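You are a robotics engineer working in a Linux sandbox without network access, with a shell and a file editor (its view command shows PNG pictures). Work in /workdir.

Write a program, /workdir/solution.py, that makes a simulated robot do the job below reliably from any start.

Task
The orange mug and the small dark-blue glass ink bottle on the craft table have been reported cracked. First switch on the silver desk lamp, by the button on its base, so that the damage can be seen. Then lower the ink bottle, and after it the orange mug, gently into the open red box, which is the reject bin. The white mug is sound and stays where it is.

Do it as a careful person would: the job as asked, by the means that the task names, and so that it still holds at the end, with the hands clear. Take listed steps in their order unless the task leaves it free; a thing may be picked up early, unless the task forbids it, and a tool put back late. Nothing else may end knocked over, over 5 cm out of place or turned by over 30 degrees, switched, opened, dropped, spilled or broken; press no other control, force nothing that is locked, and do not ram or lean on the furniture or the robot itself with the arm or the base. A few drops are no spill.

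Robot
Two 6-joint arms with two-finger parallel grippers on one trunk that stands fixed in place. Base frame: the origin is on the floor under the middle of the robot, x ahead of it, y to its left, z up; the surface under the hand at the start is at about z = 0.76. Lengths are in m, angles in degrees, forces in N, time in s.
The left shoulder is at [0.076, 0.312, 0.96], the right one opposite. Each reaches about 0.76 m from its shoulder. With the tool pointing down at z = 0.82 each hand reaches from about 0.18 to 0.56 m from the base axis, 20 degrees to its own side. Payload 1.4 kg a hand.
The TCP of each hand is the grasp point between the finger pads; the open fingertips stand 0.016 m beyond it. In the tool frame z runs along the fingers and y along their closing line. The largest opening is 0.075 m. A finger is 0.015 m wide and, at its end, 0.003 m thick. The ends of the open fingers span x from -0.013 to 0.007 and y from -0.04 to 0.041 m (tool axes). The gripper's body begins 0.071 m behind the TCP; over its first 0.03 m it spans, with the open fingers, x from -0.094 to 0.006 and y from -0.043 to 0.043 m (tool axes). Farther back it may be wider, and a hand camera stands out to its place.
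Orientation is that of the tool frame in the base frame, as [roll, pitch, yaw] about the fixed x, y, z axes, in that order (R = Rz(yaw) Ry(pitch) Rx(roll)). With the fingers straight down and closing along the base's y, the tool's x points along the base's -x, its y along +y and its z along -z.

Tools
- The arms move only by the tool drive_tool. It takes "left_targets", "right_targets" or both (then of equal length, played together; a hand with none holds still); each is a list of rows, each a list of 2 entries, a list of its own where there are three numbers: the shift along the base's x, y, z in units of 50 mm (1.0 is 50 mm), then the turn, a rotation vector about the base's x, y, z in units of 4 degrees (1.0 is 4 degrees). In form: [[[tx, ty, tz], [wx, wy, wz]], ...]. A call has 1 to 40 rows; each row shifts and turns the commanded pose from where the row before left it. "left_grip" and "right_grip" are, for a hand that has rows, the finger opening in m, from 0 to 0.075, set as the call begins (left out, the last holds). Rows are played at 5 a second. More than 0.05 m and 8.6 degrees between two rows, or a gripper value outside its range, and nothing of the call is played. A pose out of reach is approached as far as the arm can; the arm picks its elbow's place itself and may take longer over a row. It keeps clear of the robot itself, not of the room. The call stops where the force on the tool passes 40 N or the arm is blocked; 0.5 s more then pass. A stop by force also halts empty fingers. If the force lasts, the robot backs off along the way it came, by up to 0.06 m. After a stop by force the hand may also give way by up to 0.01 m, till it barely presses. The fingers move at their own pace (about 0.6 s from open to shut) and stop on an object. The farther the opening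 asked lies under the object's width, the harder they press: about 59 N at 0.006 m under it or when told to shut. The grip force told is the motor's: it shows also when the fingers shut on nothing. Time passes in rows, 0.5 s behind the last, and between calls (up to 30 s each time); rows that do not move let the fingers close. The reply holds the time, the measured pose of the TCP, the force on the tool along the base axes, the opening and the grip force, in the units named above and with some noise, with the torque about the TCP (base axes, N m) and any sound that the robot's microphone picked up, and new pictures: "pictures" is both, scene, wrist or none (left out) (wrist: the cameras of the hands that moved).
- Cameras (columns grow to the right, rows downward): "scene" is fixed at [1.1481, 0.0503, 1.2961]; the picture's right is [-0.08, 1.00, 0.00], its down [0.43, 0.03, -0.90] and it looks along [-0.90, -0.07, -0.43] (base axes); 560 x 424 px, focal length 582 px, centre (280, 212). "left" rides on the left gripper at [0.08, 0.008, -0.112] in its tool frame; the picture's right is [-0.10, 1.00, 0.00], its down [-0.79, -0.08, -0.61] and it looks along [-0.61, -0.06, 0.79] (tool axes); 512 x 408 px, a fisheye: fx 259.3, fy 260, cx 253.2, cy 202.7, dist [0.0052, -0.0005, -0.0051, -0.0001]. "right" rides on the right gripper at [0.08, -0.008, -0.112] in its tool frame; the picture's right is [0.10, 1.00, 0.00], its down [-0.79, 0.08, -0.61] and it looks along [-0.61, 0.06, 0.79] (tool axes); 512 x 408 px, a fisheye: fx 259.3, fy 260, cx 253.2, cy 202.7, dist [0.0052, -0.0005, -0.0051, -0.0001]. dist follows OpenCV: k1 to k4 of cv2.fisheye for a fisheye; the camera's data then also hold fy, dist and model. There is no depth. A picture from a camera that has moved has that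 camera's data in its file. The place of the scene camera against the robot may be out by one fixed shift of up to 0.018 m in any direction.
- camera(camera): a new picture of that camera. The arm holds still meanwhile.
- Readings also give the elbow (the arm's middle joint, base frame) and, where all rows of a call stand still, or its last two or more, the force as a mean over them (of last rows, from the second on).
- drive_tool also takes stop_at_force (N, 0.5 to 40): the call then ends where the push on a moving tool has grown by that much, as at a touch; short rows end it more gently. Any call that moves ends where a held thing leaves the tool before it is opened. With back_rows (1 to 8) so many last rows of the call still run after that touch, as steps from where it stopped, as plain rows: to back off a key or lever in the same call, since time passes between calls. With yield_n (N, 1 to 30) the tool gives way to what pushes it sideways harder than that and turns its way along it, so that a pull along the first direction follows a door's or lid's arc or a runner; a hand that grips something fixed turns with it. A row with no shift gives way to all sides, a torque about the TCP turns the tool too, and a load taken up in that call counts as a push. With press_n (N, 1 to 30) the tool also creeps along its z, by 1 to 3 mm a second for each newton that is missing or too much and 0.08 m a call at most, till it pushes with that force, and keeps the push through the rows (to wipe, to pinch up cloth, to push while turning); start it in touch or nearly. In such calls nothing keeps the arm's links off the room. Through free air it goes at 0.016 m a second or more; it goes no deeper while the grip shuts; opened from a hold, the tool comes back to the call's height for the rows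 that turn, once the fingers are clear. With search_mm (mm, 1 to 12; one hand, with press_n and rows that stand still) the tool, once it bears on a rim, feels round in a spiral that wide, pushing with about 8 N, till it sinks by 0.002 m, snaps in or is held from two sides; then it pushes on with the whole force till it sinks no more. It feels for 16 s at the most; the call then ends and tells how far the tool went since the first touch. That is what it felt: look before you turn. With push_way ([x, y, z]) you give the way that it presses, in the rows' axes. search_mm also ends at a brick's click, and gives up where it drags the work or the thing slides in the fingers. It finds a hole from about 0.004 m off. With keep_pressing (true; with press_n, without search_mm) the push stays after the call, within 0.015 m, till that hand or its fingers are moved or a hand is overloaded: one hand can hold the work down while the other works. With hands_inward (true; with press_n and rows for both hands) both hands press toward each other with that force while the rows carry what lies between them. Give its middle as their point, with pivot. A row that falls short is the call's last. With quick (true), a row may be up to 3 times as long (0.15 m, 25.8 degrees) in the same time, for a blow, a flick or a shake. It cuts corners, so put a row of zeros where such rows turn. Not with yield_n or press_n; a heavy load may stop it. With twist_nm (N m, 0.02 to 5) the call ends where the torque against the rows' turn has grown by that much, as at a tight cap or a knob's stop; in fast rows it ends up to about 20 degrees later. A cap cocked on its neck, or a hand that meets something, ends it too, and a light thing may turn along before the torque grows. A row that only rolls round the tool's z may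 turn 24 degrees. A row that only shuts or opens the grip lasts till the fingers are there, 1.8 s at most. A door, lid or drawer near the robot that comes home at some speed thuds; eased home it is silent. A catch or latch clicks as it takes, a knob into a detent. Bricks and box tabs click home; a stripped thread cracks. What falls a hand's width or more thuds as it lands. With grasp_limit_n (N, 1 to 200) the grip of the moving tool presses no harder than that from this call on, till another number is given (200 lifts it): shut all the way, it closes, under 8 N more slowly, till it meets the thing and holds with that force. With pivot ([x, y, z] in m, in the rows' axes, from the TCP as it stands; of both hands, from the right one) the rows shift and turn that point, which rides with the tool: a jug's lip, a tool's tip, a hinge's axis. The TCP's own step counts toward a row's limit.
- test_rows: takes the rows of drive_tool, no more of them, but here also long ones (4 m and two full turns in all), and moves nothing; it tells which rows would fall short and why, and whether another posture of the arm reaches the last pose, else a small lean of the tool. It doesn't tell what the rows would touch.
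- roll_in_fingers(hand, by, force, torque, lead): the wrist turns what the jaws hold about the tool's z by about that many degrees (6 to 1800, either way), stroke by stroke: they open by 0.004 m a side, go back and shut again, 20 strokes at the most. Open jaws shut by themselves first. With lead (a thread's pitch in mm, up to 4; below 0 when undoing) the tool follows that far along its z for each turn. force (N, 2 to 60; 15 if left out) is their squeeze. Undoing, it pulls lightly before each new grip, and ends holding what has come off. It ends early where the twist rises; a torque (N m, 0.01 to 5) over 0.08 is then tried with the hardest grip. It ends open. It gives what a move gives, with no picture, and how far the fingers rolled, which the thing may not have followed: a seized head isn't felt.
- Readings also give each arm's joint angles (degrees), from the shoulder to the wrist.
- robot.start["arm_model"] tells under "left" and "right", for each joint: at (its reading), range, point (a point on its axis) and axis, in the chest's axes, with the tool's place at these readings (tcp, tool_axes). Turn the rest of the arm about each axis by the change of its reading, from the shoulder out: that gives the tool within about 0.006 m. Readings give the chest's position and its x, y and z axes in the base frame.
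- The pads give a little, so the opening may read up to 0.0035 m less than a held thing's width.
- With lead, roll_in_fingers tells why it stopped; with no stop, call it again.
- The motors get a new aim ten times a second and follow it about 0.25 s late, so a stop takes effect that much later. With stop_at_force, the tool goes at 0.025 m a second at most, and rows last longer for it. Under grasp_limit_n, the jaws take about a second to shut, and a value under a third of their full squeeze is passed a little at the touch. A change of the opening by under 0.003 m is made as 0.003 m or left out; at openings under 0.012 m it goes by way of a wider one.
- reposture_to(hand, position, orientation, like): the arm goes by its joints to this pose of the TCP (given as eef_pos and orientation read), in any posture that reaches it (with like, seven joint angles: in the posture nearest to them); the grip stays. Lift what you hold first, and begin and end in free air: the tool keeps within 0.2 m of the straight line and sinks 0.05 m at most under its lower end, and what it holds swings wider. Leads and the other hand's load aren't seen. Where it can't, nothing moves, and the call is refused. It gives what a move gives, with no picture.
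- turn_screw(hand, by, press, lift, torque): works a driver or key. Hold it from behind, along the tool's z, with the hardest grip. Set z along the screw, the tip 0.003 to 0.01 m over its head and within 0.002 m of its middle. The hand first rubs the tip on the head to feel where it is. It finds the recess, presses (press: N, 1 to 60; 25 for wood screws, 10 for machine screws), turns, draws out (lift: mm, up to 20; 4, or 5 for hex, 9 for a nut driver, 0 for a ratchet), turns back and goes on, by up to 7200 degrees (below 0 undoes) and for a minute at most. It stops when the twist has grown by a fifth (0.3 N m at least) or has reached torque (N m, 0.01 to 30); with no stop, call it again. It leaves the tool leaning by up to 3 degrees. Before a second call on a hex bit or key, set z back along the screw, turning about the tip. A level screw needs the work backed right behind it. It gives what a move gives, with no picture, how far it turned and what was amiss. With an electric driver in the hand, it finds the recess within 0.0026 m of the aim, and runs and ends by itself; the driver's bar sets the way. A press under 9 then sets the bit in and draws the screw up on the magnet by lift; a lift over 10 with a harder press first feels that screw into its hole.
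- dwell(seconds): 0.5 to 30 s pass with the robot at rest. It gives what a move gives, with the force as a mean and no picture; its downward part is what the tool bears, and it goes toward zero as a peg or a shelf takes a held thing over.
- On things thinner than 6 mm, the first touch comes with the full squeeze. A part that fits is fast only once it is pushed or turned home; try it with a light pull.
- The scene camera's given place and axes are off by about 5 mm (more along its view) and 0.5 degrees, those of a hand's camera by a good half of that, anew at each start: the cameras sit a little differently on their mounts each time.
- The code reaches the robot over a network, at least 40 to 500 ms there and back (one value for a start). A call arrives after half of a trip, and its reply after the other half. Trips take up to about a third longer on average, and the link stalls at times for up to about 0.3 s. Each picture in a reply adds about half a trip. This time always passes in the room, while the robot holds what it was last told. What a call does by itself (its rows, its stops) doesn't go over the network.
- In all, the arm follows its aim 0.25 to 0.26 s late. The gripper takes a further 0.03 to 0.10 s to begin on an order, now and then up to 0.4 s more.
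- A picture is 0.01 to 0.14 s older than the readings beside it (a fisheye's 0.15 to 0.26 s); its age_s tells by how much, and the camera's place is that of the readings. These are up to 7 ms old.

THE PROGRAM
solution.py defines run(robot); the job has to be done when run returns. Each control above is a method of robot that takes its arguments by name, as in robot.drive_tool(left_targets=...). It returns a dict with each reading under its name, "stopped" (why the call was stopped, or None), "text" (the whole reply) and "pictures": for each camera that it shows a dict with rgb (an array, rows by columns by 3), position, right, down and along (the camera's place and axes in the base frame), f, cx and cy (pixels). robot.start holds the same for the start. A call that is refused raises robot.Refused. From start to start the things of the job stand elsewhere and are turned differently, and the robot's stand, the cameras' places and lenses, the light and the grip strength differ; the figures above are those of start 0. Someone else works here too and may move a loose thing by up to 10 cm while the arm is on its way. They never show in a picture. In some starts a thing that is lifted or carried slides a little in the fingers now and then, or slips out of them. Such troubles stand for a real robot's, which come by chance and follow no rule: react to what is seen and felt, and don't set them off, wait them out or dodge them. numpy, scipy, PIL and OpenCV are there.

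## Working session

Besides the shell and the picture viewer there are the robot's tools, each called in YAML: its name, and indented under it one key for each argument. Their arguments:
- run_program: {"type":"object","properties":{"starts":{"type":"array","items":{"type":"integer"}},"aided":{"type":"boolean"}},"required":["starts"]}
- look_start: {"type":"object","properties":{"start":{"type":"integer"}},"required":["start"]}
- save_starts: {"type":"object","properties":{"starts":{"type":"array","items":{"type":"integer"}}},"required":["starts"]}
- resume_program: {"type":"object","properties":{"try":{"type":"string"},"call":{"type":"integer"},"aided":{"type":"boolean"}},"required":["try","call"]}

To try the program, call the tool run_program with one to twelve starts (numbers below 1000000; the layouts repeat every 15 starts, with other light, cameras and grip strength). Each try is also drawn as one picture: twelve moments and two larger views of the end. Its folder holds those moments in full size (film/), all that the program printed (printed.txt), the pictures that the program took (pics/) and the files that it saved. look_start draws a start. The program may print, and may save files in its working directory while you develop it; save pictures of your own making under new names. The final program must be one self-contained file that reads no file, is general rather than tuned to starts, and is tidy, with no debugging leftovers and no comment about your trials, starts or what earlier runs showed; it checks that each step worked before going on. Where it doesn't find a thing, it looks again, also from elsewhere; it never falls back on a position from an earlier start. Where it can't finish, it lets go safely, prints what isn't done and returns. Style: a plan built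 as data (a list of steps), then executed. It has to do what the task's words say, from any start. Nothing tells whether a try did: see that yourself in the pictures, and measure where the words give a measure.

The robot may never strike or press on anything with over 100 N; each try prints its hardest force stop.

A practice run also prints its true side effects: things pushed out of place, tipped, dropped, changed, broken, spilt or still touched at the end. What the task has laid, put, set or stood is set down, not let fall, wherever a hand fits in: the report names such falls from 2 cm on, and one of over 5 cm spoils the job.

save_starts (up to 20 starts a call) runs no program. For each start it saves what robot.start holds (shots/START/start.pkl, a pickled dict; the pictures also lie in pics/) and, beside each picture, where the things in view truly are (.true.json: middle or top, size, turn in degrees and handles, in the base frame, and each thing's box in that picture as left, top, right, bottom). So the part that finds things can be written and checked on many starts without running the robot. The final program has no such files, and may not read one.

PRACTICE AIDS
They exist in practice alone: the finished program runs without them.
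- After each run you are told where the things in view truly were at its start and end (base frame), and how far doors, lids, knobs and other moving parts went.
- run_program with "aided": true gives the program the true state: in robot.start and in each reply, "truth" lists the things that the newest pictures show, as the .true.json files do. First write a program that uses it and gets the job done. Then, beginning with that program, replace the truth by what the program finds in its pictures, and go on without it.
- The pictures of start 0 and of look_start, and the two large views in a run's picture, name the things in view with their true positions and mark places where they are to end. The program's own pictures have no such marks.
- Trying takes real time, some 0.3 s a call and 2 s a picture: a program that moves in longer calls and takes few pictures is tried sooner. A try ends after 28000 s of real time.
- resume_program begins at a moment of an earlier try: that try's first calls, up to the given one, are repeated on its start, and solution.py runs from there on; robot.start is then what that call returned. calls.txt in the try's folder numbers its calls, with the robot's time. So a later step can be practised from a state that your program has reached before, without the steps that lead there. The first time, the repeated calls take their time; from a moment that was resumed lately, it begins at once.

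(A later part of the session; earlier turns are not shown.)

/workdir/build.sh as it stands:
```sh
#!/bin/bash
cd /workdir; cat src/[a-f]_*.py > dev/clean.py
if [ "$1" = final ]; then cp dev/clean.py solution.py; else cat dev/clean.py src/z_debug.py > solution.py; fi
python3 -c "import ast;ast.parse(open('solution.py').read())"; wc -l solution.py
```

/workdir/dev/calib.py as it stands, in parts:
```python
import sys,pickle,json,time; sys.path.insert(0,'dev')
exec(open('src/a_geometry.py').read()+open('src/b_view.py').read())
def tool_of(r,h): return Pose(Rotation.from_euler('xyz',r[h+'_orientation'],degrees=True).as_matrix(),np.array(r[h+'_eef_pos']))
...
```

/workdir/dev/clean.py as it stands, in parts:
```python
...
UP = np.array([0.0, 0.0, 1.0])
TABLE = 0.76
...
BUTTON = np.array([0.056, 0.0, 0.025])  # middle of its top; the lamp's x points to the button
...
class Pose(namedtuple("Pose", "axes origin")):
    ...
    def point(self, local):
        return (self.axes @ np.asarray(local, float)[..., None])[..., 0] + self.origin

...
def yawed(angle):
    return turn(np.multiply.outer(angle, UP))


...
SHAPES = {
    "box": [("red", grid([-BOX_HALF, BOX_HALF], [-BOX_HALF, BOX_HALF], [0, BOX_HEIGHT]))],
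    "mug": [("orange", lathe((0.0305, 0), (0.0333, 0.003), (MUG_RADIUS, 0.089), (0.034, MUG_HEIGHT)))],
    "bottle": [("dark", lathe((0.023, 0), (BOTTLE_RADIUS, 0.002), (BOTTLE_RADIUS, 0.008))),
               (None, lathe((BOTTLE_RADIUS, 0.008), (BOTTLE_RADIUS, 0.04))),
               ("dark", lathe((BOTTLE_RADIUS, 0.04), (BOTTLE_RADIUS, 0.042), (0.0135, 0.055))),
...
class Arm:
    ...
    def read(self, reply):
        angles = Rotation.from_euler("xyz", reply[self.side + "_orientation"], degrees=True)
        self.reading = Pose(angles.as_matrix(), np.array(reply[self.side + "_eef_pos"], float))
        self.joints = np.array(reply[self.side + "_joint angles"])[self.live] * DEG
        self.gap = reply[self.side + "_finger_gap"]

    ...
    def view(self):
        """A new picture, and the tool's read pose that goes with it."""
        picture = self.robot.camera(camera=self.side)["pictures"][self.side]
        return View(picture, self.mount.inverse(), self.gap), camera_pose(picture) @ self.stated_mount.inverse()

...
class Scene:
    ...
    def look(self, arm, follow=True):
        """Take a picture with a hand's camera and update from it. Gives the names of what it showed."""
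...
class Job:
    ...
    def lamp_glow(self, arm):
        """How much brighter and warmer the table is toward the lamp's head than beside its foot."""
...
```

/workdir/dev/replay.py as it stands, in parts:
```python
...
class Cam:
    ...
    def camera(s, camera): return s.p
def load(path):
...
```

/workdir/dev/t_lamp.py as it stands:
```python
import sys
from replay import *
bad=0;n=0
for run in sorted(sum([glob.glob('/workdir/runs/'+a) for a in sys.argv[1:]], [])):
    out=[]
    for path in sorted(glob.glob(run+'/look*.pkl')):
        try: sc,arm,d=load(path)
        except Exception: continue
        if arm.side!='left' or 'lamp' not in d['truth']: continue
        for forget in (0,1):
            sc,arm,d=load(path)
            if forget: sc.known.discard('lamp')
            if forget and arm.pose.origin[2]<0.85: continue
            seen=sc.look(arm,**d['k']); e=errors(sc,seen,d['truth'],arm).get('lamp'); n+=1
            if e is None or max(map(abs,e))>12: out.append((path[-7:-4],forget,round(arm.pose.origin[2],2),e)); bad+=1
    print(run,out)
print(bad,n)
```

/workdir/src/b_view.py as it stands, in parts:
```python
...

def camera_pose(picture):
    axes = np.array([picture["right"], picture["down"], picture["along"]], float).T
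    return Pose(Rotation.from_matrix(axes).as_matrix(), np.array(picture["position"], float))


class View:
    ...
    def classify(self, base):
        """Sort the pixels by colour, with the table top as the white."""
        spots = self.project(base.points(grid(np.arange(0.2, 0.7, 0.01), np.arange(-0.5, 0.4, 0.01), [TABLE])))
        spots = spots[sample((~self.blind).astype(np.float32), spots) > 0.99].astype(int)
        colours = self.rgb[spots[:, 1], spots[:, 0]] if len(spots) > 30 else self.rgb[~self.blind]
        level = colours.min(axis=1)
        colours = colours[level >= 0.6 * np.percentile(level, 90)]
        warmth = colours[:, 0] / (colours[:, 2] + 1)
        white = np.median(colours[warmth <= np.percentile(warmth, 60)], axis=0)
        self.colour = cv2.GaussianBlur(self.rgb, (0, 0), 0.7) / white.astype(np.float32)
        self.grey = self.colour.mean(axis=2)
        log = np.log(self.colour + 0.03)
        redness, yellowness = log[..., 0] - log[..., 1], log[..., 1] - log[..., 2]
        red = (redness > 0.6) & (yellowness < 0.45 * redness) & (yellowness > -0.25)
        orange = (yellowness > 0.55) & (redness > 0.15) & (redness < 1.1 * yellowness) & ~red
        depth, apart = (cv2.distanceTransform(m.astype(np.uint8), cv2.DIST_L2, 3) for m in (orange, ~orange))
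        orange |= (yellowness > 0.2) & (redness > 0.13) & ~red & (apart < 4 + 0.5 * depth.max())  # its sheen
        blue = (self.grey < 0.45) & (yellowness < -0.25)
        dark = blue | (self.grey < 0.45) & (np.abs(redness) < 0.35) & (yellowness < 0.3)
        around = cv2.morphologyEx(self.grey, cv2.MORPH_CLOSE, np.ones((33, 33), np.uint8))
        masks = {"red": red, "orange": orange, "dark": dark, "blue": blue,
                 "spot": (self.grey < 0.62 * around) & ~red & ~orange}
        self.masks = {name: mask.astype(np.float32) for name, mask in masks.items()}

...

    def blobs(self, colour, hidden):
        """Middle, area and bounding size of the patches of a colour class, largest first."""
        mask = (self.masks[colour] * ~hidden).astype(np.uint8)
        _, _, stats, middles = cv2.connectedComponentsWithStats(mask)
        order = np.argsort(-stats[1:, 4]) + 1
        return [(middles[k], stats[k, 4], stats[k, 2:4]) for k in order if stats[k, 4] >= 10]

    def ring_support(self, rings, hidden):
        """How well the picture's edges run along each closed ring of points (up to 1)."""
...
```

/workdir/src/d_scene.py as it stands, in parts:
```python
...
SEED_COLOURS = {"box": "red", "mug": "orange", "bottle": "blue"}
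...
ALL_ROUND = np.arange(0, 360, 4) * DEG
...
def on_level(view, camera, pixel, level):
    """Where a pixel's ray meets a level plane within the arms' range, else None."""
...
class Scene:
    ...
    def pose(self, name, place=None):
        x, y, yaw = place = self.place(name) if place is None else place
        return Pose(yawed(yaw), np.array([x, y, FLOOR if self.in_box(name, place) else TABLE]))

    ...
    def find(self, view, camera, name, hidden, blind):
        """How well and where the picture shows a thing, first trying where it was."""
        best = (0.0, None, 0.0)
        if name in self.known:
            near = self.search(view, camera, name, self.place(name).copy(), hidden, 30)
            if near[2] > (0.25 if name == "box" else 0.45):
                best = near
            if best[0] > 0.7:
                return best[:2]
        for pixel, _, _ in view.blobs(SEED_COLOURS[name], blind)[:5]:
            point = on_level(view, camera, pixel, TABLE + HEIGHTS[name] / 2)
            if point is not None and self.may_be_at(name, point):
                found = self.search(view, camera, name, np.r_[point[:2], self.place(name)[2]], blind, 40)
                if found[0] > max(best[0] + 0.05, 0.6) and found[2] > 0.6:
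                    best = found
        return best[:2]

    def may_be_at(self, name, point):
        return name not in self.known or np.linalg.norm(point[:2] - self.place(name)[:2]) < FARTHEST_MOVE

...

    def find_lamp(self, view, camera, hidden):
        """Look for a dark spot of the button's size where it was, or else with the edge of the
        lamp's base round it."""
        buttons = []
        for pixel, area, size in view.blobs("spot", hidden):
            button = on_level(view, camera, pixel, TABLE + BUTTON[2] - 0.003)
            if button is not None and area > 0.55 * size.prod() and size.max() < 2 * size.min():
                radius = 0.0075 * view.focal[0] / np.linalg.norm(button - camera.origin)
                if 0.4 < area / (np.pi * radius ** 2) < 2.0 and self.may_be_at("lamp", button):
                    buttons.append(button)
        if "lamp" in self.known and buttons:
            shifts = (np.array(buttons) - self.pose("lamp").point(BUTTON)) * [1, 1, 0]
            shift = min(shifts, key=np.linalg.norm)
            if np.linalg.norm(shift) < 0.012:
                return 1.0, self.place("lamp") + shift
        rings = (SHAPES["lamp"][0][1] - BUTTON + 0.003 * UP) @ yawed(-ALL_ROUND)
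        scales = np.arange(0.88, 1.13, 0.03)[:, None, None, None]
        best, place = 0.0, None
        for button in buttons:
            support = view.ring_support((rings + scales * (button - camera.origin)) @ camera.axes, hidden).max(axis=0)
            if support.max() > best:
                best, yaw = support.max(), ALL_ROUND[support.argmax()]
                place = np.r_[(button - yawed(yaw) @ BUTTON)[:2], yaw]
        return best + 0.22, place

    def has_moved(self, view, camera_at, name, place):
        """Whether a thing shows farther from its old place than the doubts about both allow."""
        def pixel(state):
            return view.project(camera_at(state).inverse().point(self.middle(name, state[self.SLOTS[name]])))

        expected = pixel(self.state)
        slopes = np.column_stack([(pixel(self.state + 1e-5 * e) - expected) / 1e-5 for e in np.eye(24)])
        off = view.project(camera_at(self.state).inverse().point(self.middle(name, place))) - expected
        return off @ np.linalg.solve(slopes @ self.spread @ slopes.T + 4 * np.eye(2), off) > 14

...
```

View /workdir/dev/g.png

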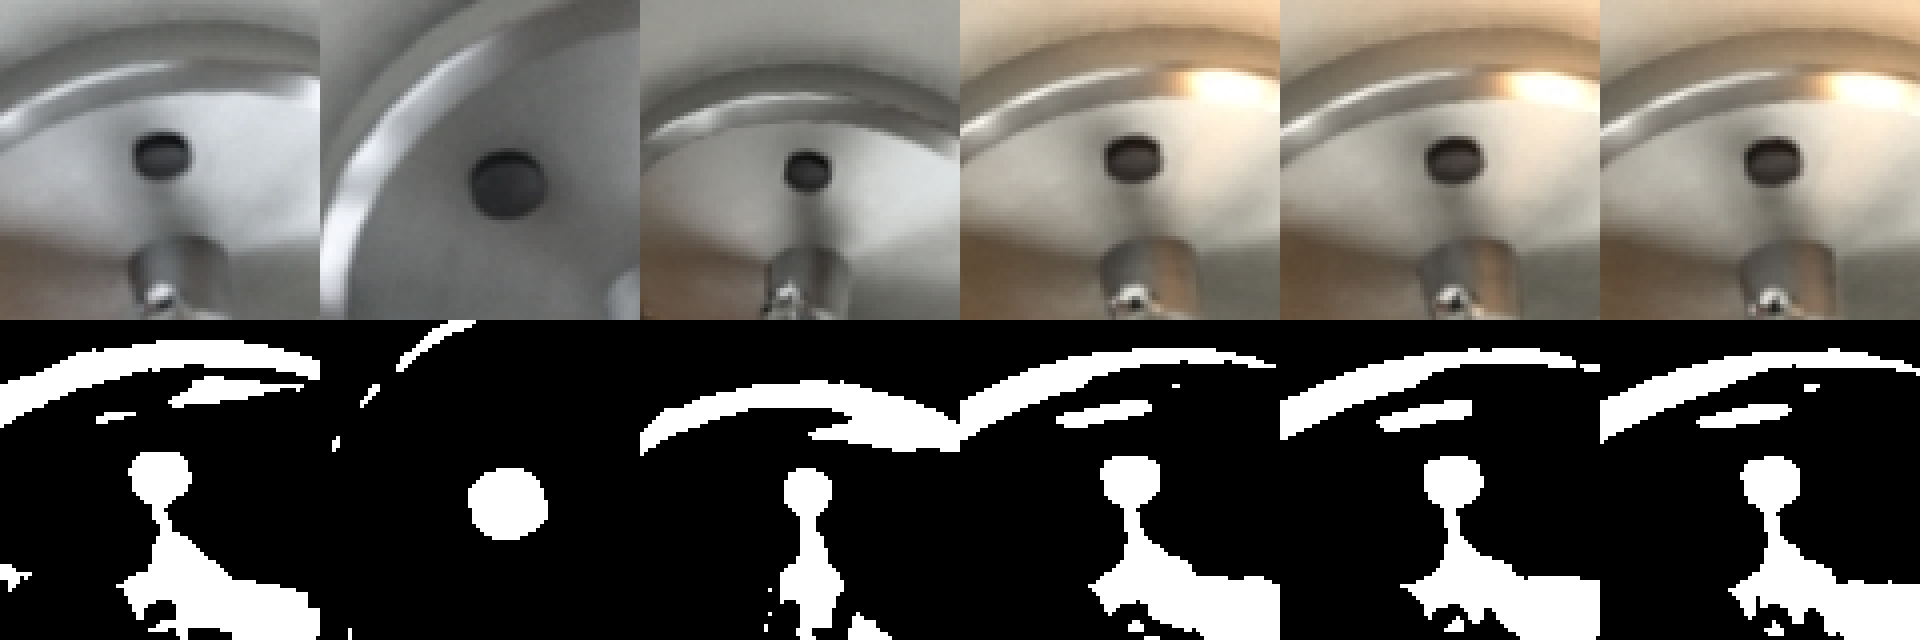

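```bash
cd /workdir && python3 - <<'E'
def sub(path, old, new):
    s=open(path).read(); assert s.count(old)==1,(path,old,s.count(old)); open(path,'w').write(s.replace(old,new))
b='src/b_view.py'
sub(b,'''        masks = {"red": red, "orange": orange, "dark": dark, "blue": blue,
                 "spot": (self.grey < 0.62 * around) & ~red & ~orange}
''','''        self.dip = np.where(red | orange, 1, self.grey / (around + 0.001))
        masks = {"red": red, "orange": orange, "dark": dark, "blue": blue, "spot": self.dip < 0.6}
''')
sub(b,'''    def blobs(self, colour, hidden):
        """Middle, area and bounding size of the patches of a colour class, largest first."""
        mask = (self.masks[colour] * ~hidden).astype(np.uint8)
        _, _, stats, middles = cv2.connectedComponentsWithStats(mask)
        order = np.argsort(-stats[1:, 4]) + 1
        return [(middles[k], stats[k, 4], stats[k, 2:4]) for k in order if stats[k, 4] >= 10]

''','')
sub(b,'''def camera_pose(picture):''','''def blobs(mask):
    """Middle, area and bounding size of a mask's patches, largest first."""
    _, _, stats, middles = cv2.connectedComponentsWithStats(mask.astype(np.uint8))
    order = np.argsort(-stats[1:, 4]) + 1
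    return [(middles[k], stats[k, 4], stats[k, 2:4]) for k in order if stats[k, 4] >= 10]


def camera_pose(picture):''')
d='src/d_scene.py'
sub(d,"view.blobs(SEED_COLOURS[name], blind)[:5]","blobs(view.masks[SEED_COLOURS[name]] * ~blind)[:5]")
s=open(d).read()
a=s.index('    def find_lamp('); b=s.index('    def has_moved(')
s=s[:a]+'''    def button_like(self, view, camera, hidden, darkness):
        """The places of round dark spots that have the button's size."""
        for pixel, area, size in blobs((view.dip < darkness) & ~hidden):
            button = on_level(view, camera, pixel, TABLE + BUTTON[2] - 0.003)
            if button is not None and area > 0.6 * size.prod() and size.max() < 1.8 * size.min():
                radius = 0.0075 * view.focal[0] / np.linalg.norm(button - camera.origin)
                if 0.55 < area / (np.pi * radius ** 2) < 1.8 and self.may_be_at("lamp", button):
                    yield button

    def find_lamp(self, view, camera, hidden):
        """Look for the button where it was, or else for one with the edge of the base round it."""
        for darkness in (0.52, 0.42, 0.64) if "lamp" in self.known else ():
            for button in self.button_like(view, camera, hidden, darkness):
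                shift = (button - self.pose("lamp").point(BUTTON)) * [1, 1, 0]
                if np.linalg.norm(shift) < 0.012:
                    return 1.0, self.place("lamp") + shift
        rings = (SHAPES["lamp"][0][1] - BUTTON + 0.003 * UP) @ yawed(-ALL_ROUND)
        scales = np.arange(0.88, 1.13, 0.03)[:, None, None, None]
        best, place = 0.0, None
        for darkness in (0.42, 0.52):
            for button in self.button_like(view, camera, hidden, darkness):
                around = (rings + scales * (button - camera.origin)) @ camera.axes
                support = view.ring_support(around, hidden).max(axis=0)
                if support.max() > best:
                    best, yaw = support.max(), ALL_ROUND[support.argmax()]
                    place = np.r_[(button - yawed(yaw) @ BUTTON)[:2], yaw]
        return best + 0.22, place

'''+s[b:]
open(d,'w').write(s)
E
./build.sh; cd dev; python3 t_lamp.py '011_*' '010_*' '009_*' '008_*'
```

```text
1318 solution.py
/workdir/runs/008_start0 []
/workdir/runs/008_start3 []
/workdir/runs/009_start0 []
/workdir/runs/010_start0 []
/workdir/runs/010_start3 []
/workdir/runs/011_start0 [('018', 0, np.float64(0.92), None), ('018', 1, np.float64(0.92), None)]
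/workdir/runs/011_start1 []
/workdir/runs/011_start2 [('012', 1, np.float64(0.86), (409, 79, 91))]
/workdir/runs/011_start4 []
3 161
```

```bash
cd /workdir/dev && cat > t_glow.py <<'E'
import sys, re, glob
from replay import *
for run in sorted(sum([glob.glob('/workdir/runs/'+a) for a in sys.argv[1:]], [])):
    clicks=[int(l.split()[0][1:]) for l in open(run+'/printed.txt') if 'heard: click' in l and l.startswith('#')]
    out=[]
    for path in sorted(glob.glob(run+'/look*.pkl')):
        k=int(path[-7:-4]); sc,arm,d=load(path)
        if arm.side!='left' or k>110: continue
        if 'lamp' not in sc.look(arm,**d['k']): continue
        j=Job.__new__(Job); j.scene=sc
        out.append('%s@%.2f:%.2f'%('ON' if sum(c<=k for c in clicks)%2 else 'off',arm.pose.origin[2],j.lamp_glow(arm)))
    print(run,*out)
E
python3 t_glow.py '011_*'
```

```text
/workdir/runs/011_start0 off@0.98:0.07 off@0.92:0.05 off@0.86:0.04 off@0.83:0.05 off@0.96:0.08 off@0.92:0.06 off@0.86:0.04 off@0.82:0.06
/workdir/runs/011_start1 off@0.96:0.04 off@0.91:0.05 off@0.86:0.06 off@0.83:0.07 ON@0.92:0.40 ON@0.86:0.36 ON@0.82:0.42 off@0.92:0.08 off@0.86:0.07 off@0.82:0.07
/workdir/runs/011_start2 off@0.97:0.13 off@0.91:0.12 off@0.86:0.16 off@0.82:0.18
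/workdir/runs/011_start4 off@0.97:-0.00 off@0.92:0.01 off@0.86:0.01 off@0.83:0.01 ON@0.92:0.50 ON@0.86:0.54 ON@0.83:0.55 off@0.92:0.00 off@0.86:-0.01 off@0.83:-0.01 ON@0.92:0.45 ON@0.86:0.58 ON@0.82:0.59 off@0.92:0.01 off@0.86:-0.01 off@0.83:-0.01 ON@0.92:0.46 ON@0.86:0.57 ON@0.82:0.58 off@0.97:0.01 off@0.92:0.01 off@0.86:-0.01 off@0.82:-0.02 ON@0.92:0.49 ON@0.86:0.57 ON@0.83:0.53
```

run_program:
  starts: [5,6,7,9,10,11,12,13,14,23,18,20]
  aided: true

```text
start 5: the program ran to its end; ended at 133 s after 82 calls; force stops 0; side effects: none; picture: runs/012_start5/film.png
truly, at the start (base frame, m): desk lamp switch middle [0.353, 0.127, 0.782], slid to -0.0 (shut 0.0, open 0.002); blue ink bottle middle [0.32, -0.04, 0.794], turned -90.0 degrees; open gift box middle [0.304, -0.175, 0.8], turned 3.0 degrees; gift mug middle [0.459, -0.02, 0.805], turned 0.0 degrees; lid middle [0.32, -0.04, 0.823], turned -90.0 degrees; transfer mug middle [0.399, -0.44, 0.805], turned 0.0 degrees; marker pen middle [0.54, -0.14, 0.769], turned -82.0 degrees; desk lamp middle [0.4, 0.199, 0.988], turned 180.0 degrees; roll of washi tape middle [0.55, -0.28, 0.767], turned -90.0 degrees; glue stick middle [0.56, -0.02, 0.808], turned -90.0 degrees; pencil middle [0.585, -0.14, 0.764], turned -95.0 degrees; roll of washi tape middle [0.55, -0.38, 0.767], turned -90.0 degrees; roll of washi tape middle [0.58, -0.33, 0.767], turned -90.0 degrees; pulp coaster middle [0.57, 0.5, 0.761], turned -90.0 degrees
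truly, at the end (base frame, m): desk lamp switch middle [0.353, 0.127, 0.782], slid to -0.0 (shut 0.0, open 0.002); blue ink bottle middle [0.265, -0.196, 0.798], turned -167.0 degrees; open gift box middle [0.304, -0.175, 0.8], turned 3.0 degrees; gift mug middle [0.347, -0.17, 0.809], turned -51.0 degrees; lid middle [0.265, -0.196, 0.827], turned -167.0 degrees; desk lamp middle [0.4, 0.199, 0.988], turned 180.0 degrees; transfer mug middle [0.399, -0.44, 0.805], turned 0.0 degrees; pulp coaster middle [0.57, 0.5, 0.761], turned -90.0 degrees; invitation box middle [0.6, 0.32, 0.766], turned -91.0 degrees; marker pen middle [0.54, -0.14, 0.769], turned -82.0 degrees; roll of washi tape middle [0.55, -0.28, 0.767], turned -90.0 degrees; glue stick middle [0.56, -0.02, 0.808], turned -90.0 degrees
truly, parts that move: desk lamp switch slides from 0 (shut) to 2 (open) mm: -0 at the start, -0 to 1.3 on the way, -0 at the end
mug [1. 4. 3.] tilt 1/2.0 in tool [29. 36. 76.] 0.2s
      plan [ 0.321 -0.176  0.848] heading -27 lean 21 room 18 0.4s
#66 t=109.8 r move<settle<home_in at [ 0.322 -0.176  0.945] off [ 1.  -0.2  2.7] gap 0.0054 F [-2.5, -2.0, -4.5] q3 114 sag [-0.7 -0.8 -0.7] foot 101.5 
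#67   LOOK r err [-2.4  0.7 -4.1] [ 7. -2. -3.] bottle(5,4,0) box(4,4,0) HELD mug [2. 4. 4.] tilt 0/1.0 in tool [29. 36. 76.] 0.2s
      plan [ 0.32  -0.176  0.847] heading -27 lean 22 room 18 0.4s
#68 t=112.3 r move<descend<lower_into_box at [ 0.322 -0.177  0.919] off [ 0.7 -1.   0.4] gap 0.0054 F [-0.5, 0.2, -1.1] q3 119 sag [-0.7 -0.7 -0.7] foot 75.6 
#69 t=114.1 r move<descend<lower_into_box at [ 0.32  -0.176  0.891] off [-0.9 -0.2 -1.4] gap 0.0054 F [1.3, 0.0, -1.7] q3 124 sag [-0.7 -0.7 -0.7] foot 47.2 
#70 t=116.0 r move<descend<lower_into_box at [ 0.321 -0.176  0.866] off [1.  0.  0.2] gap 0.0054 F [0.3, 0.7, -0.4] q3 128 sag [-0.7 -0.8 -0.7] foot 22.0 
#71   LOOK r err [-2.5  0.7 -4.1] [ 8. -3. -2.] bottle(5,4,0) box(4,4,1) 0.2s
#72 t=118.5 r move<set_down<lower_into_box at [ 0.322 -0.176  0.851] off [0.3 0.7 3.2] gap 0.0054 F [0.7, 0.1, 3.0] q3 130 sag [-0.7 -0.7 -0.7] foot 7.1 
#73 t=120.3 r push<set_down<lower_into_box at [ 0.321 -0.177  0.85 ]  gap 0.0054 F [1.9, 1.5, 4.8] q3 130 sag [ 0.   0.1 -0.1] foot 5.8 
#74 t=121.9 r push<set_down<lower_into_box at [ 0.322 -0.178  0.85 ]  gap 0.0054 F [0.7, 0.2, 1.0] q3 130 sag [ 0.   0.1 -0.1] foot 6.5 
      TRUE before release box [ 304. -175.  760.] tilt 0.0 mug [ 335. -155.  764.] tilt 1.0 bottle [ 265. -196.  764.] tilt 0.0
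#76 t=124.1 r grip<_g<set_down at [ 0.322 -0.178  0.85 ]  gap 0.0216 F [0.9, 0.5, 0.6] q3 130 sag [ 0.   0.1 -0.1]  
      TRUE after box [ 304. -175.  760.] tilt 0.0 mug [ 335. -155.  764.] tilt 0.0 bottle [ 265. -196.  764.] tilt 0.0
#78 t=126.6 r move<rise<set_down at [ 0.321 -0.179  0.911] off [-0.8 -0.6  0.6] gap 0.0216 F [-0.1, 0.7, -2.3] q3 121 sag [ 0.   0.1 -0.1]  
#79 t=130.2 r move<travel<inspect_box at [ 0.265 -0.195  0.98 ] off [ 0.6 -1.   0.2] gap 0.0751 F [-0.4, 1.2, -1.5] q3 117 sag [ 0.   0.1 -0.1]  
#80   LOOK r err [-2.3  1.2 -3.9] [ 1. -3. -4.] bottle(4,4,-0) box(4,4,1) mug(5,5,-1) 0.2s
Done: lower the orange mug into the red box
#81 t=132.8 r move<travel<lookout at [ 0.23  -0.19   1.047] off [ 0.5  0.3 -2.7] gap 0.0751 F [0.0, -1.9, -2.1] q3 102 sag [ 0.1  0.1 -0.1]  
#82   LOOK r err [-2.3  0.8 -4.1] [ 4. -5. -3.] bottle(4,4,-0) box(4,4,1) mug(5,5,-1) 0.2s
Done: take the right hand clear

start 6: the program ran to its end; ended at 131 s after 82 calls; force stops 0; side effects: none; picture: runs/012_start6/film.png
truly, at the start (base frame, m): desk lamp switch middle [0.453, 0.127, 0.782], slid to -0.0 (shut 0.0, open 0.002); blue ink bottle middle [0.42, -0.04, 0.794], turned -90.0 degrees; open gift box middle [0.482, -0.229, 0.8], turned 112.0 degrees; gift mug middle [0.559, -0.02, 0.805], turned 0.0 degrees; lid middle [0.42, -0.04, 0.823], turned -90.0 degrees; desk lamp middle [0.5, 0.199, 0.988], turned 180.0 degrees; transfer mug middle [0.499, -0.44, 0.805], turned 0.0 degrees
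truly, at the end (base frame, m): desk lamp switch middle [0.453, 0.127, 0.782], slid to -0.0 (shut 0.0, open 0.002); blue ink bottle middle [0.447, -0.235, 0.798], turned -102.0 degrees; open gift box middle [0.482, -0.229, 0.8], turned 112.0 degrees; gift mug middle [0.533, -0.219, 0.809], turned -41.0 degrees; lid middle [0.447, -0.235, 0.827], turned -102.0 degrees; desk lamp middle [0.5, 0.199, 0.988], turned 180.0 degrees; transfer mug middle [0.499, -0.44, 0.805], turned 0.0 degrees
truly, parts that move: desk lamp switch slides from 0 (shut) to 2 (open) mm: -0 at the start, -0 to 1 on the way, -0 at the end
ff [2.7 1.  6.9] gap 0.0076 F [-5.3, -2.4, -4.2] q3 73 sag [-1.2 -1.3 -0.9] foot 105.7 
#66 t=105.9 r move<settle<home_in at [ 0.498 -0.239  0.931] off [-0.8  0.3  3.6] gap 0.0076 F [-0.7, -0.7, -1.2] q3 73 sag [-1.  -1.3 -0.8] foot 102.5 
#67   LOOK r err [ 0.3 -3.5  0.4] [ 4. -3.  7.] bottle(8,-6,-0) box(7,-5,0) HELD mug [ 5. -5.  4.] tilt 1/1.0 in tool [27. 35. 61.] 0.2s
      plan [ 0.499 -0.239  0.833] heading -38 lean 25 room 7 0.4s
#68 t=108.6 r move<descend<lower_into_box at [ 0.499 -0.238  0.908] off [0.4 1.5 3.8] gap 0.0076 F [-1.3, 0.4, -0.8] q3 77 sag [-0.9 -1.3 -0.9] foot 79.6 
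#69 t=110.7 r move<descend<lower_into_box at [ 0.499 -0.239  0.881] off [0.7 0.2 3.1] gap 0.0076 F [0.4, -0.3, -0.7] q3 81 sag [-0.8 -1.2 -0.9] foot 51.8 
#70 t=112.8 r move<descend<lower_into_box at [ 0.5   -0.237  0.851] off [1.3 1.4 0.9] gap 0.0076 F [-1.1, 0.1, -0.2] q3 84 sag [-0.7 -1.3 -0.9] foot 22.8 
#71   LOOK r err [ 0.2 -3.8  0.4] [ 4. -3.  6.] bottle(7,-6,0) box(7,-6,0) 0.2s
#72 t=115.5 r move<set_down<lower_into_box at [ 0.503 -0.237  0.835] off [2.4 1.2 2.8] gap 0.0076 F [1.5, 1.2, -0.2] q3 85 sag [-0.6 -1.2 -0.8] foot 6.7 
#73 t=117.3 r push<set_down<lower_into_box at [ 0.502 -0.237  0.835]  gap 0.0076 F [-3.5, -0.2, 4.8] q3 85 sag [ 0.4 -0.4  0.2] foot 6.4 
#74 t=119.0 r push<set_down<lower_into_box at [ 0.503 -0.237  0.835]  gap 0.0076 F [-2.3, -1.1, -0.8] q3 85 sag [ 0.4 -0.4  0.2] foot 6.7 
      TRUE before release box [ 482. -229.  760.] tilt 0.0 mug [ 518. -207.  765.] tilt 1.0 bottle [ 447. -235.  764.] tilt 0.0
#76 t=121.2 r grip<_g<set_down at [ 0.503 -0.237  0.835]  gap 0.0234 F [-1.7, -0.7, 0.2] q3 85 sag [ 0.4 -0.4  0.2]  
      TRUE after box [ 482. -229.  760.] tilt 0.0 mug [ 518. -206.  764.] tilt 0.0 bottle [ 447. -235.  764.] tilt 0.0
#78 t=124.3 r move<rise<set_down at [ 0.503 -0.237  0.906] off [ 0.  -0.4 -4. ] gap 0.0234 F [-0.7, -0.1, -3.4] q3 74 sag [ 0.4 -0.4  0.2]  
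#79 t=127.6 r move<travel<inspect_box at [ 0.44  -0.241  0.979] off [ 0.3  0.6 -0.7] gap 0.0749 F [0.1, 1.0, -2.0] q3 75 sag [ 0.2 -0.2  0.1]  
#80   LOOK r err [ 0.3 -4.2  0.6] [ 4. -3.  7.] bottle(7,-6,-0) box(7,-6,0) mug(7,-7,1) TRULYMOVED mug [3. 2.] 0deg 0.2s
Done: lower the orange mug into the red box
#81 t=131.1 r move<travel<lookout at [ 0.229 -0.19   1.05 ] off [-0.6  0.  -0.4] gap 0.0749 F [1.8, -0.4, 1.8] q3 101 sag [ 0.1 -0.1 -0. ]  
#82   LOOK r err [ 1.2 -3.8  0.9] [-2.  3.  6.] bottle(7,-7,0) box(7,-6,1) mug(10,-5,1) 0.1s
Done: take the right hand clear

start 7: the program ran to its end; ended at 127 s after 85 calls; force stops 0; side effects: none; picture: runs/012_start7/film.png
truly, at the start (base frame, m): desk lamp switch middle [0.503, 0.177, 0.782], slid to -0.0 (shut 0.0, open 0.002); blue ink bottle middle [0.47, 0.01, 0.794], turned -90.0 degrees; open gift box middle [0.466, -0.188, 0.8], turned -125.0 degrees; gift mug middle [0.609, 0.03, 0.805], turned 0.0 degrees; lid middle [0.47, 0.01, 0.823], turned -90.0 degrees; desk lamp middle [0.55, 0.249, 0.988], turned 180.0 degrees
truly, at the end (base frame, m): desk lamp switch middle [0.503, 0.177, 0.782], slid to -0.0 (shut 0.0, open 0.002); blue ink bottle middle [0.442, -0.212, 0.798], turned -69.0 degrees; open gift box middle [0.466, -0.188, 0.8], turned -125.0 degrees; gift mug middle [0.482, -0.147, 0.809], turned -24.0 degrees; lid middle [0.442, -0.212, 0.827], turned -69.0 degrees; desk lamp middle [0.55, 0.249, 0.988], turned -180.0 degrees; transfer mug middle [0.549, -0.39, 0.805], turned 0.0 degrees
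truly, parts that move: desk lamp switch slides from 0 (shut) to 2 (open) mm: -0 at the start, -0 to 0.3 on the way, -0 at the end
0077 F [-2.3, -1.1, -2.4] q3 107 sag [-0.8 -0.8 -1.6] foot 98.3 
#69   LOOK r err [-2.9  0.8  2.4] [ 3. -5. -2.] bottle(7,-2,0) box(5,-2,1) HELD mug [ 2. -4.  4.] tilt 0/1.0 in tool [47. 31. 59.] 0.2s
      plan [ 0.478 -0.174  0.839] heading 16 lean 37 room 11 0.4s
#70   LOOK r err [-2.9  0.9  2.4] [ 3. -5. -2.] bottle(7,-2,-0) box(5,-2,1) HELD mug [ 2. -4.  4.] tilt 0/1.0 in tool [47. 31. 59.] 0.2s
      plan [ 0.478 -0.175  0.839] heading 16 lean 37 room 11 0.4s
#71 t=106.8 r move<descend<lower_into_box at [ 0.474 -0.175  0.908] off [-1.9 -1.3 -0.2] gap 0.0077 F [-0.3, 0.0, -0.8] q3 111 sag [-0.8 -0.8 -1.6] foot 72.8 
#72 t=108.6 r move<descend<lower_into_box at [ 0.476 -0.175  0.883] off [-0.6 -0.4 -0.3] gap 0.0077 F [-0.6, 0.8, -0.3] q3 115 sag [-0.8 -0.8 -1.7] foot 47.2 
#73 t=110.4 r move<descend<lower_into_box at [ 0.477 -0.175  0.858] off [-0.5 -0.   0.7] gap 0.0077 F [-0.4, 1.3, -0.2] q3 117 sag [-0.7 -0.9 -1.6] foot 22.7 
#74   LOOK r err [-2.9  0.8  2.5] [ 4. -4. -2.] bottle(7,-2,0) box(6,-2,1) 0.2s
#75 t=112.9 r move<set_down<lower_into_box at [ 0.477 -0.173  0.842] off [-0.1 -0.2  3. ] gap 0.0077 F [-0.3, 0.4, 1.4] q3 119 sag [-0.7 -0.9 -1.7] foot 7.0 
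#76 t=115.1 r push<set_down<lower_into_box at [ 0.477 -0.174  0.841]  gap 0.0077 F [1.7, 1.3, 4.6] q3 119 sag [-0.  0. -0.] foot 5.6 
#77 t=116.9 r push<set_down<lower_into_box at [ 0.477 -0.173  0.842]  gap 0.0077 F [1.8, 1.4, 1.2] q3 119 sag [-0.  0. -0.] foot 7.1 
      TRUE before release box [ 466. -188.  760.] tilt 0.0 mug [ 464. -140.  765.] tilt 1.0 bottle [ 442. -212.  764.] tilt 0.0
#79 t=118.9 r grip<_g<set_down at [ 0.477 -0.173  0.843]  gap 0.0238 F [1.2, 1.9, 0.1] q3 119 sag [-0.  0. -0.]  
      TRUE after box [ 466. -188.  760.] tilt 0.0 mug [ 464. -139.  764.] tilt 0.0 bottle [ 442. -212.  764.] tilt 0.0
#81 t=121.6 r move<rise<set_down at [ 0.477 -0.173  0.909] off [-0.8  0.1 -1.3] gap 0.0238 F [0.6, -0.2, -2.6] q3 111 sag [-0.  0. -0.]  
#82 t=123.8 r move<travel<inspect_box at [ 0.422 -0.203  0.98 ] off [-1.  -0.5 -0. ] gap 0.0749 F [-4.8, -0.7, -2.4] q3 83 sag [-0.1  0.  -0.1]  
#83   LOOK r err [-2.6  0.7  2.9] [ 4. -3.  2.] bottle(6,-3,-0) box(5,-3,1) mug(6,-2,0) 0.2s
Done: lower the orange mug into the red box
#84 t=126.8 r move<travel<lookout at [ 0.229 -0.193  1.05 ] off [-1.  -2.6  0. ] gap 0.0749 F [2.3, 0.4, 1.6] q3 103 sag [-0.1  0.1 -0.2]  
#85   LOOK r err [-2.9  0.3  2.1] [ 3. -7.  3.] bottle(6,-3,-0) box(4,-3,0) mug(6,-2,0) 0.2s
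Done: take the right hand clear

start 9: the program ran to its end; ended at 88 s after 58 calls; force stops 0; side effects: none; picture: runs/012_start9/film.png
truly, at the start (base frame, m): desk lamp switch middle [0.403, 0.177, 0.782], slid to -0.0 (shut 0.0, open 0.002); blue ink bottle middle [0.37, 0.01, 0.794], turned -90.0 degrees; open gift box middle [0.423, -0.184, 0.8], turned -21.0 degrees; gift mug middle [0.509, 0.03, 0.805], turned 0.0 degrees; lid middle [0.37, 0.01, 0.823], turned -90.0 degrees; desk lamp middle [0.45, 0.249, 0.988], turned 180.0 degrees; transfer mug middle [0.449, -0.39, 0.805], turned 0.0 degrees; marker pen middle [0.59, -0.09, 0.769], turned -82.0 degrees
truly, at the end (base frame, m): desk lamp switch middle [0.403, 0.177, 0.782], slid to -0.0 (shut 0.0, open 0.002); blue ink bottle middle [0.307, -0.013, 0.785], turned -67.0 degrees; open gift box middle [0.423, -0.184, 0.8], turned -21.0 degrees; gift mug middle [0.509, 0.03, 0.805], turned 0.0 degrees; lid middle [0.28, -0.024, 0.785], turned -67.0 degrees; desk lamp middle [0.45, 0.249, 0.988], turned 180.0 degrees; marker pen middle [0.59, -0.09, 0.769], turned -82.0 degrees; transfer mug middle [0.449, -0.39, 0.805], turned 0.0 degrees; glue stick middle [0.61, 0.03, 0.808], turned -90.0 degrees; roll of washi tape middle [0.6, -0.23, 0.767], turned -90.0 degrees; pencil middle [0.635, -0.09, 0.764], turned -95.0 degrees; invitation box middle [0.65, 0.37, 0.766], turned -91.0 degrees; pulp coaster middle [0.62, 0.55, 0.761], turned -90.0 degrees; roll of washi tape middle [0.63, -0.28, 0.767], turned -90.0 degrees
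truly, parts that move: desk lamp switch slides from 0 (shut) to 2 (open) mm: -0 at the start, -0 to 2 on the way, -0 at the end
avel<lookout at [ 0.228 -0.191  1.05 ] off [-2.3 -1.4 -0.2] gap 0.0746 F [0.1, 1.3, -2.0] q3 102 sag [-0.3  0.3 -0.2]  
#42   LOOK r err [ 0.6  1.7 -2.5] [ 2. -3.  2.] box(5,-1,1) 0.2s
#43 t=65.4 r move<travel<lookout at [ 0.331 -0.079  1.03 ] off [ 0.8  0.9 -0.3] gap 0.0746 F [-1.7, -2.6, -2.0] q3 90 sag [-0.   0.1 -0.1]  
#44   LOOK r err [ 0.3  1.8 -2.6] [ 2. -3. -1.] bottle(-22,-21,-0)TILT91.0 box(5,-0,1) mug(5,1,0) 0.2s
      plan [ 0.282 -0.038  0.793] heading 52 lean 10 room 33 0.0s
#45 t=68.7 r move<travel<home_in at [ 0.253 -0.07   0.897] off [-2.4 -1.6 -1.3] gap 0.0746 F [0.5, -0.7, 1.8] q3 113 sag [-0.   0.1 -0. ]  
#46   LOOK r err [ 0.   1.7 -3. ] [  2. -10.   1.] box(5,-1,1) 0.2s
Trouble (lower the ink bottle into the red box): the bottle is not where it was
#47 t=72.2 r move<travel<lookout at [ 0.233 -0.19   1.053] off [ 2.6 -0.4  2.8] gap 0.0746 F [-0.6, 1.0, -2.7] q3 101 sag [ 0. -0. -0.]  
#48   LOOK r err [ 0.6  1.7 -2.6] [ 1. -3.  3.] box(5,-1,1) 0.1s
#49 t=74.8 r move<travel<lookout at [ 0.335 -0.079  1.028] off [ 4.9  0.6 -2.2] gap 0.0746 F [-2.2, -2.3, -1.7] q3 90 sag [-0.   0.2 -0.1]  
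#50   LOOK r err [ 0.4  1.7 -2.6] [ 2. -4. -1.] bottle(-22,-20,-0)TILT91.0 box(5,-1,1) mug(5,1,0) 0.2s
      plan [ 0.281 -0.037  0.793] heading 52 lean 10 room 32 0.0s
#51 t=78.1 r move<travel<home_in at [ 0.254 -0.071  0.897] off [-2.1 -2.5 -1.7] gap 0.0746 F [1.2, 0.1, 0.6] q3 112 sag [-0.3  0.3  0. ]  
#52   LOOK r err [ 0.1  1.6 -3. ] [  2. -10.   1.] box(4,-1,1) 0.2s
Trouble (lower the ink bottle into the red box): the bottle is not where it was
#53 t=81.5 r move<travel<lookout at [ 0.228 -0.189  1.05 ] off [-1.7  1.4  0.5] gap 0.0746 F [-1.4, 1.4, -1.6] q3 102 sag [-0.2  0.2 -0. ]  
#54   LOOK r err [ 0.7  1.6 -2.6] [ 1. -4.  3.] box(5,-1,1) 0.2s
#55 t=84.2 r move<travel<lookout at [ 0.33  -0.08   1.032] off [-0.2 -0.   1.8] gap 0.0746 F [-2.4, -2.7, -0.8] q3 90 sag [-0.2  0.2 -0. ]  
#56   LOOK r err [ 0.5  1.7 -2.7] [ 2. -4. -1.] bottle(-22,-20,0)TILT91.0 box(5,-1,1) mug(5,1,0) 0.2s
      plan [ 0.281 -0.038  0.793] heading 52 lean 10 room 32 0.0s
#57 t=87.5 r move<travel<home_in at [ 0.256 -0.067  0.896] off [ 0.3  0.8 -1.7] gap 0.0746 F [0.5, -2.0, 1.7] q3 112 sag [-0.2  0.3 -0.1]  
#58   LOOK r err [ 0.2  1.6 -3. ] [  2. -10.   1.] box(4,-1,0) 0.3s
Trouble (lower the ink bottle into the red box): the bottle is not where it was
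Not done: lower the ink bottle into the red box; lower the orange mug into the red box; take the right hand clear

start 10: the program ran to its end; ended at 160 s after 82 calls; force stops 0; side effects: none; picture: runs/012_start10/film.png
truly, at the start (base frame, m): desk lamp switch middle [0.403, 0.227, 0.782], slid to -0.0 (shut 0.0, open 0.002); blue ink bottle middle [0.37, 0.06, 0.794], turned -90.0 degrees; open gift box middle [0.351, -0.155, 0.8], turned -10.0 degrees; gift mug middle [0.509, 0.08, 0.805], turned 0.0 degrees; transfer mug middle [0.449, -0.34, 0.805], turned 0.0 degrees; roll of washi tape middle [0.6, -0.28, 0.767], turned -90.0 degrees; roll of washi tape middle [0.6, -0.18, 0.767], turned -90.0 degrees; roll of washi tape middle [0.63, -0.23, 0.767], turned -90.0 degrees; memo pad middle [0.64, -0.4, 0.764], turned -91.0 degrees; desk lamp middle [0.45, 0.299, 0.988], turned -180.0 degrees; marker pen middle [0.59, -0.04, 0.769], turned -82.0 degrees; memo pad middle [0.65, -0.51, 0.764], turned -94.0 degrees; lid middle [0.37, 0.06, 0.823], turned -90.0 degrees; pencil middle [0.635, -0.04, 0.764], turned -95.0 degrees; wooden gift tag middle [0.78, -0.3, 0.762], turned -94.0 degrees; wooden gift tag middle [0.78, -0.37, 0.762], turned -90.0 degrees
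truly, at the end (base frame, m): desk lamp switch middle [0.403, 0.227, 0.782], slid to -0.0 (shut 0.0, open 0.002); blue ink bottle middle [0.318, -0.159, 0.798], turned -136.0 degrees; open gift box middle [0.351, -0.155, 0.8], turned -10.0 degrees; gift mug middle [0.396, -0.146, 0.809], turned -69.0 degrees; lid middle [0.318, -0.159, 0.827], turned -136.0 degrees; desk lamp middle [0.45, 0.299, 0.988], turned -180.0 degrees; transfer mug middle [0.449, -0.34, 0.805], turned 0.0 degrees; invitation box middle [0.65, 0.42, 0.766], turned -91.0 degrees
truly, parts that move: desk lamp switch slides from 0 (shut) to 2 (open) mm: -0 at the start, -0 to 0.9 on the way, -0 at the end
3. 3. 4.] tilt 2/3.0 in tool [34. 34. 67.] 0.2s
      plan [ 0.376 -0.153  0.84 ] heading -30 lean 28 room 11 0.4s
#66 t=131.3 r move<settle<home_in at [ 0.375 -0.154  0.934] off [-1.7 -0.4 -0.8] gap 0.0068 F [-1.3, -0.4, -1.2] q3 105 sag [-1.6  0.2 -1.4] foot 98.1 
#67   LOOK r err [-1.8  0.1  4.2] [4. 3. 3.] bottle(10,-2,0) box(9,-1,1) HELD mug [6. 1. 3.] tilt 0/1.0 in tool [33. 34. 67.] 0.2s
      plan [ 0.377 -0.153  0.84 ] heading -29 lean 27 room 11 0.4s
#68 t=134.5 r move<descend<lower_into_box at [ 0.376 -0.154  0.911] off [ 0.  -0.   1.7] gap 0.0068 F [0.0, 0.4, -1.4] q3 110 sag [-1.4  0.  -1.3] foot 74.5 
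#69 t=136.6 r move<descend<lower_into_box at [ 0.376 -0.154  0.885] off [-0.8 -0.   1.2] gap 0.0068 F [0.2, 1.0, -0.5] q3 114 sag [-1.3 -0.  -1.2] foot 48.6 
#70 t=138.7 r move<descend<lower_into_box at [ 0.377 -0.153  0.859] off [-0.2 -0.3  1.1] gap 0.0068 F [0.6, 0.8, -0.6] q3 117 sag [-1.2 -0.2 -1.2] foot 23.0 
#71   LOOK r err [-2.   0.5  4.4] [5. 1. 3.] bottle(10,-2,-0) box(9,-1,1) 0.2s
#72 t=141.9 r move<set_down<lower_into_box at [ 0.379 -0.154  0.843] off [0.1 0.1 2.4] gap 0.0068 F [-0.1, 0.7, 1.9] q3 118 sag [-1.1 -0.2 -1.1] foot 6.5 
#73 t=144.1 r push<set_down<lower_into_box at [ 0.378 -0.154  0.842]  gap 0.0068 F [-1.4, -1.4, 3.1] q3 118 sag [ 0.1 -0.2  0.1] foot 5.7 
#74 t=146.0 r push<set_down<lower_into_box at [ 0.378 -0.154  0.843]  gap 0.0068 F [-0.8, -1.9, -0.4] q3 118 sag [ 0.1 -0.2  0.1] foot 6.3 
      TRUE before release box [ 351. -155.  760.] tilt 0.0 mug [ 389. -129.  764.] tilt 1.0 bottle [ 318. -159.  764.] tilt 0.0
#76 t=148.9 r grip<_g<set_down at [ 0.379 -0.154  0.843]  gap 0.0232 F [-1.6, -1.4, -0.9] q3 118 sag [ 0.1 -0.2  0.1]  
      TRUE after box [ 351. -155.  760.] tilt 0.0 mug [ 389. -128.  764.] tilt 0.0 bottle [ 318. -159.  764.] tilt 0.0
#78 t=152.4 r move<rise<set_down at [ 0.38  -0.154  0.91 ] off [1.5 0.1 0.1] gap 0.0232 F [-0.2, 0.4, -1.7] q3 108 sag [ 0.1 -0.2  0.1]  
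#79 t=156.3 r move<travel<inspect_box at [ 0.316 -0.178  0.982] off [ 0.6 -0.5  1.7] gap 0.0749 F [-0.3, 1.0, -1.4] q3 108 sag [-0.  -0.1  0. ]  
#80   LOOK r err [-1.7 -0.1  4.2] [ 9. -0.  4.] bottle(9,-1,-0) box(8,-1,1) mug(9,0,1) 0.2s
Done: lower the orange mug into the red box
#81 t=159.7 r move<travel<lookout at [ 0.231 -0.19   1.05 ] off [ 1.4 -0.   0.1] gap 0.0749 F [1.3, -0.2, -2.1] q3 104 sag [-0.  0. -0.]  
#82   LOOK r err [-1.7 -0.1  4.1] [7. 0. 5.] bottle(10,-1,-0) box(8,-2,1) mug(8,0,1) 0.2s
Done: take the right hand clear

start 11: the program ran to its end; ended at 126 s after 81 calls; force stops 0; side effects: none; picture: runs/012_start11/film.png
truly, at the start (base frame, m): desk lamp switch middle [0.403, 0.127, 0.782], slid to -0.0 (shut 0.0, open 0.002); blue ink bottle middle [0.37, -0.04, 0.794], turned -90.0 degrees; open gift box middle [0.438, -0.261, 0.8], turned 105.0 degrees; gift mug middle [0.489, -0.059, 0.805], turned -27.0 degrees; desk lamp middle [0.45, 0.199, 0.988], turned 180.0 degrees; lid middle [0.37, -0.04, 0.823], turned -90.0 degrees; invitation box middle [0.635, 0.15, 0.766], turned -93.0 degrees; invitation box middle [0.65, 0.32, 0.766], turned -91.0 degrees; transfer mug middle [0.449, -0.44, 0.805], turned 0.0 degrees; marker pen middle [0.59, -0.14, 0.769], turned -82.0 degrees; glue stick middle [0.61, -0.02, 0.808], turned -90.0 degrees; roll of washi tape middle [0.6, -0.28, 0.767], turned -90.0 degrees; pulp coaster middle [0.62, 0.5, 0.761], turned -90.0 degrees; pencil middle [0.635, -0.14, 0.764], turned -95.0 degrees
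truly, at the end (base frame, m): desk lamp switch middle [0.403, 0.127, 0.782], slid to -0.0 (shut 0.0, open 0.002); blue ink bottle middle [0.405, -0.264, 0.798], turned -76.0 degrees; open gift box middle [0.438, -0.261, 0.8], turned 105.0 degrees; gift mug middle [0.477, -0.233, 0.809], turned -53.0 degrees; lid middle [0.405, -0.264, 0.827], turned -76.0 degrees; desk lamp middle [0.45, 0.199, 0.988], turned 180.0 degrees; transfer mug middle [0.449, -0.44, 0.805], turned 0.0 degrees; pulp coaster middle [0.62, 0.5, 0.761], turned -90.0 degrees
truly, parts that move: desk lamp switch slides from 0 (shut) to 2 (open) mm: -0 at the start, -0 to 1.6 on the way, -0 at the end
0.0 in tool [22. 35. 67.] 0.2s
      plan [ 0.458 -0.252  0.836] heading -15 lean 20 room 11 0.4s
#65 t=103.4 r move<settle<home_in at [ 0.455 -0.252  0.934] off [-3.   0.2  2.2] gap 0.0073 F [-4.5, -1.4, -3.7] q3 88 sag [-1.4  0.1 -1.1] foot 101.2 
#66   LOOK r err [-2.5 -2.5 -2. ] [ 3. -2.  4.] bottle(5,-4,-0) box(4,-3,0) HELD mug [ 1. -2.  4.] tilt 1/2.0 in tool [22. 36. 67.] 0.2s
      plan [ 0.457 -0.251  0.837] heading -15 lean 21 room 11 0.4s
#67 t=106.0 r move<descend<lower_into_box at [ 0.455 -0.251  0.908] off [-0.9  1.8  0.6] gap 0.0073 F [0.1, -0.1, -0.5] q3 93 sag [-1.2 -0.  -1.2] foot 75.0 
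#68 t=107.8 r move<descend<lower_into_box at [ 0.457 -0.25   0.883] off [-0.1  2.   1.7] gap 0.0073 F [0.7, -0.8, -0.6] q3 96 sag [-1.1 -0.2 -1.1] foot 49.9 
#69 t=109.6 r move<descend<lower_into_box at [ 0.456 -0.251  0.855] off [-0.5  0.2  0.2] gap 0.0073 F [0.7, -0.6, -1.0] q3 100 sag [-1.  -0.2 -1.1] foot 22.1 
#70   LOOK r err [-3.  -2.7 -2. ] [ 5. -2.  3.] bottle(5,-4,-0) box(4,-3,0) 0.2s
#71 t=112.2 r move<set_down<lower_into_box at [ 0.458 -0.251  0.839] off [ 0.6 -0.1  1.4] gap 0.0073 F [0.9, -0.1, -0.6] q3 101 sag [-1.  -0.1 -1.2] foot 5.5 
#72 t=114.0 r push<set_down<lower_into_box at [ 0.458 -0.251  0.838]  gap 0.0073 F [-1.7, -0.5, 4.8] q3 101 sag [-0.1  0.2 -0.3] foot 4.9 
#73 t=115.6 r push<set_down<lower_into_box at [ 0.459 -0.251  0.839]  gap 0.0073 F [-1.8, -0.5, -0.4] q3 101 sag [-0.1  0.2 -0.3] foot 5.4 
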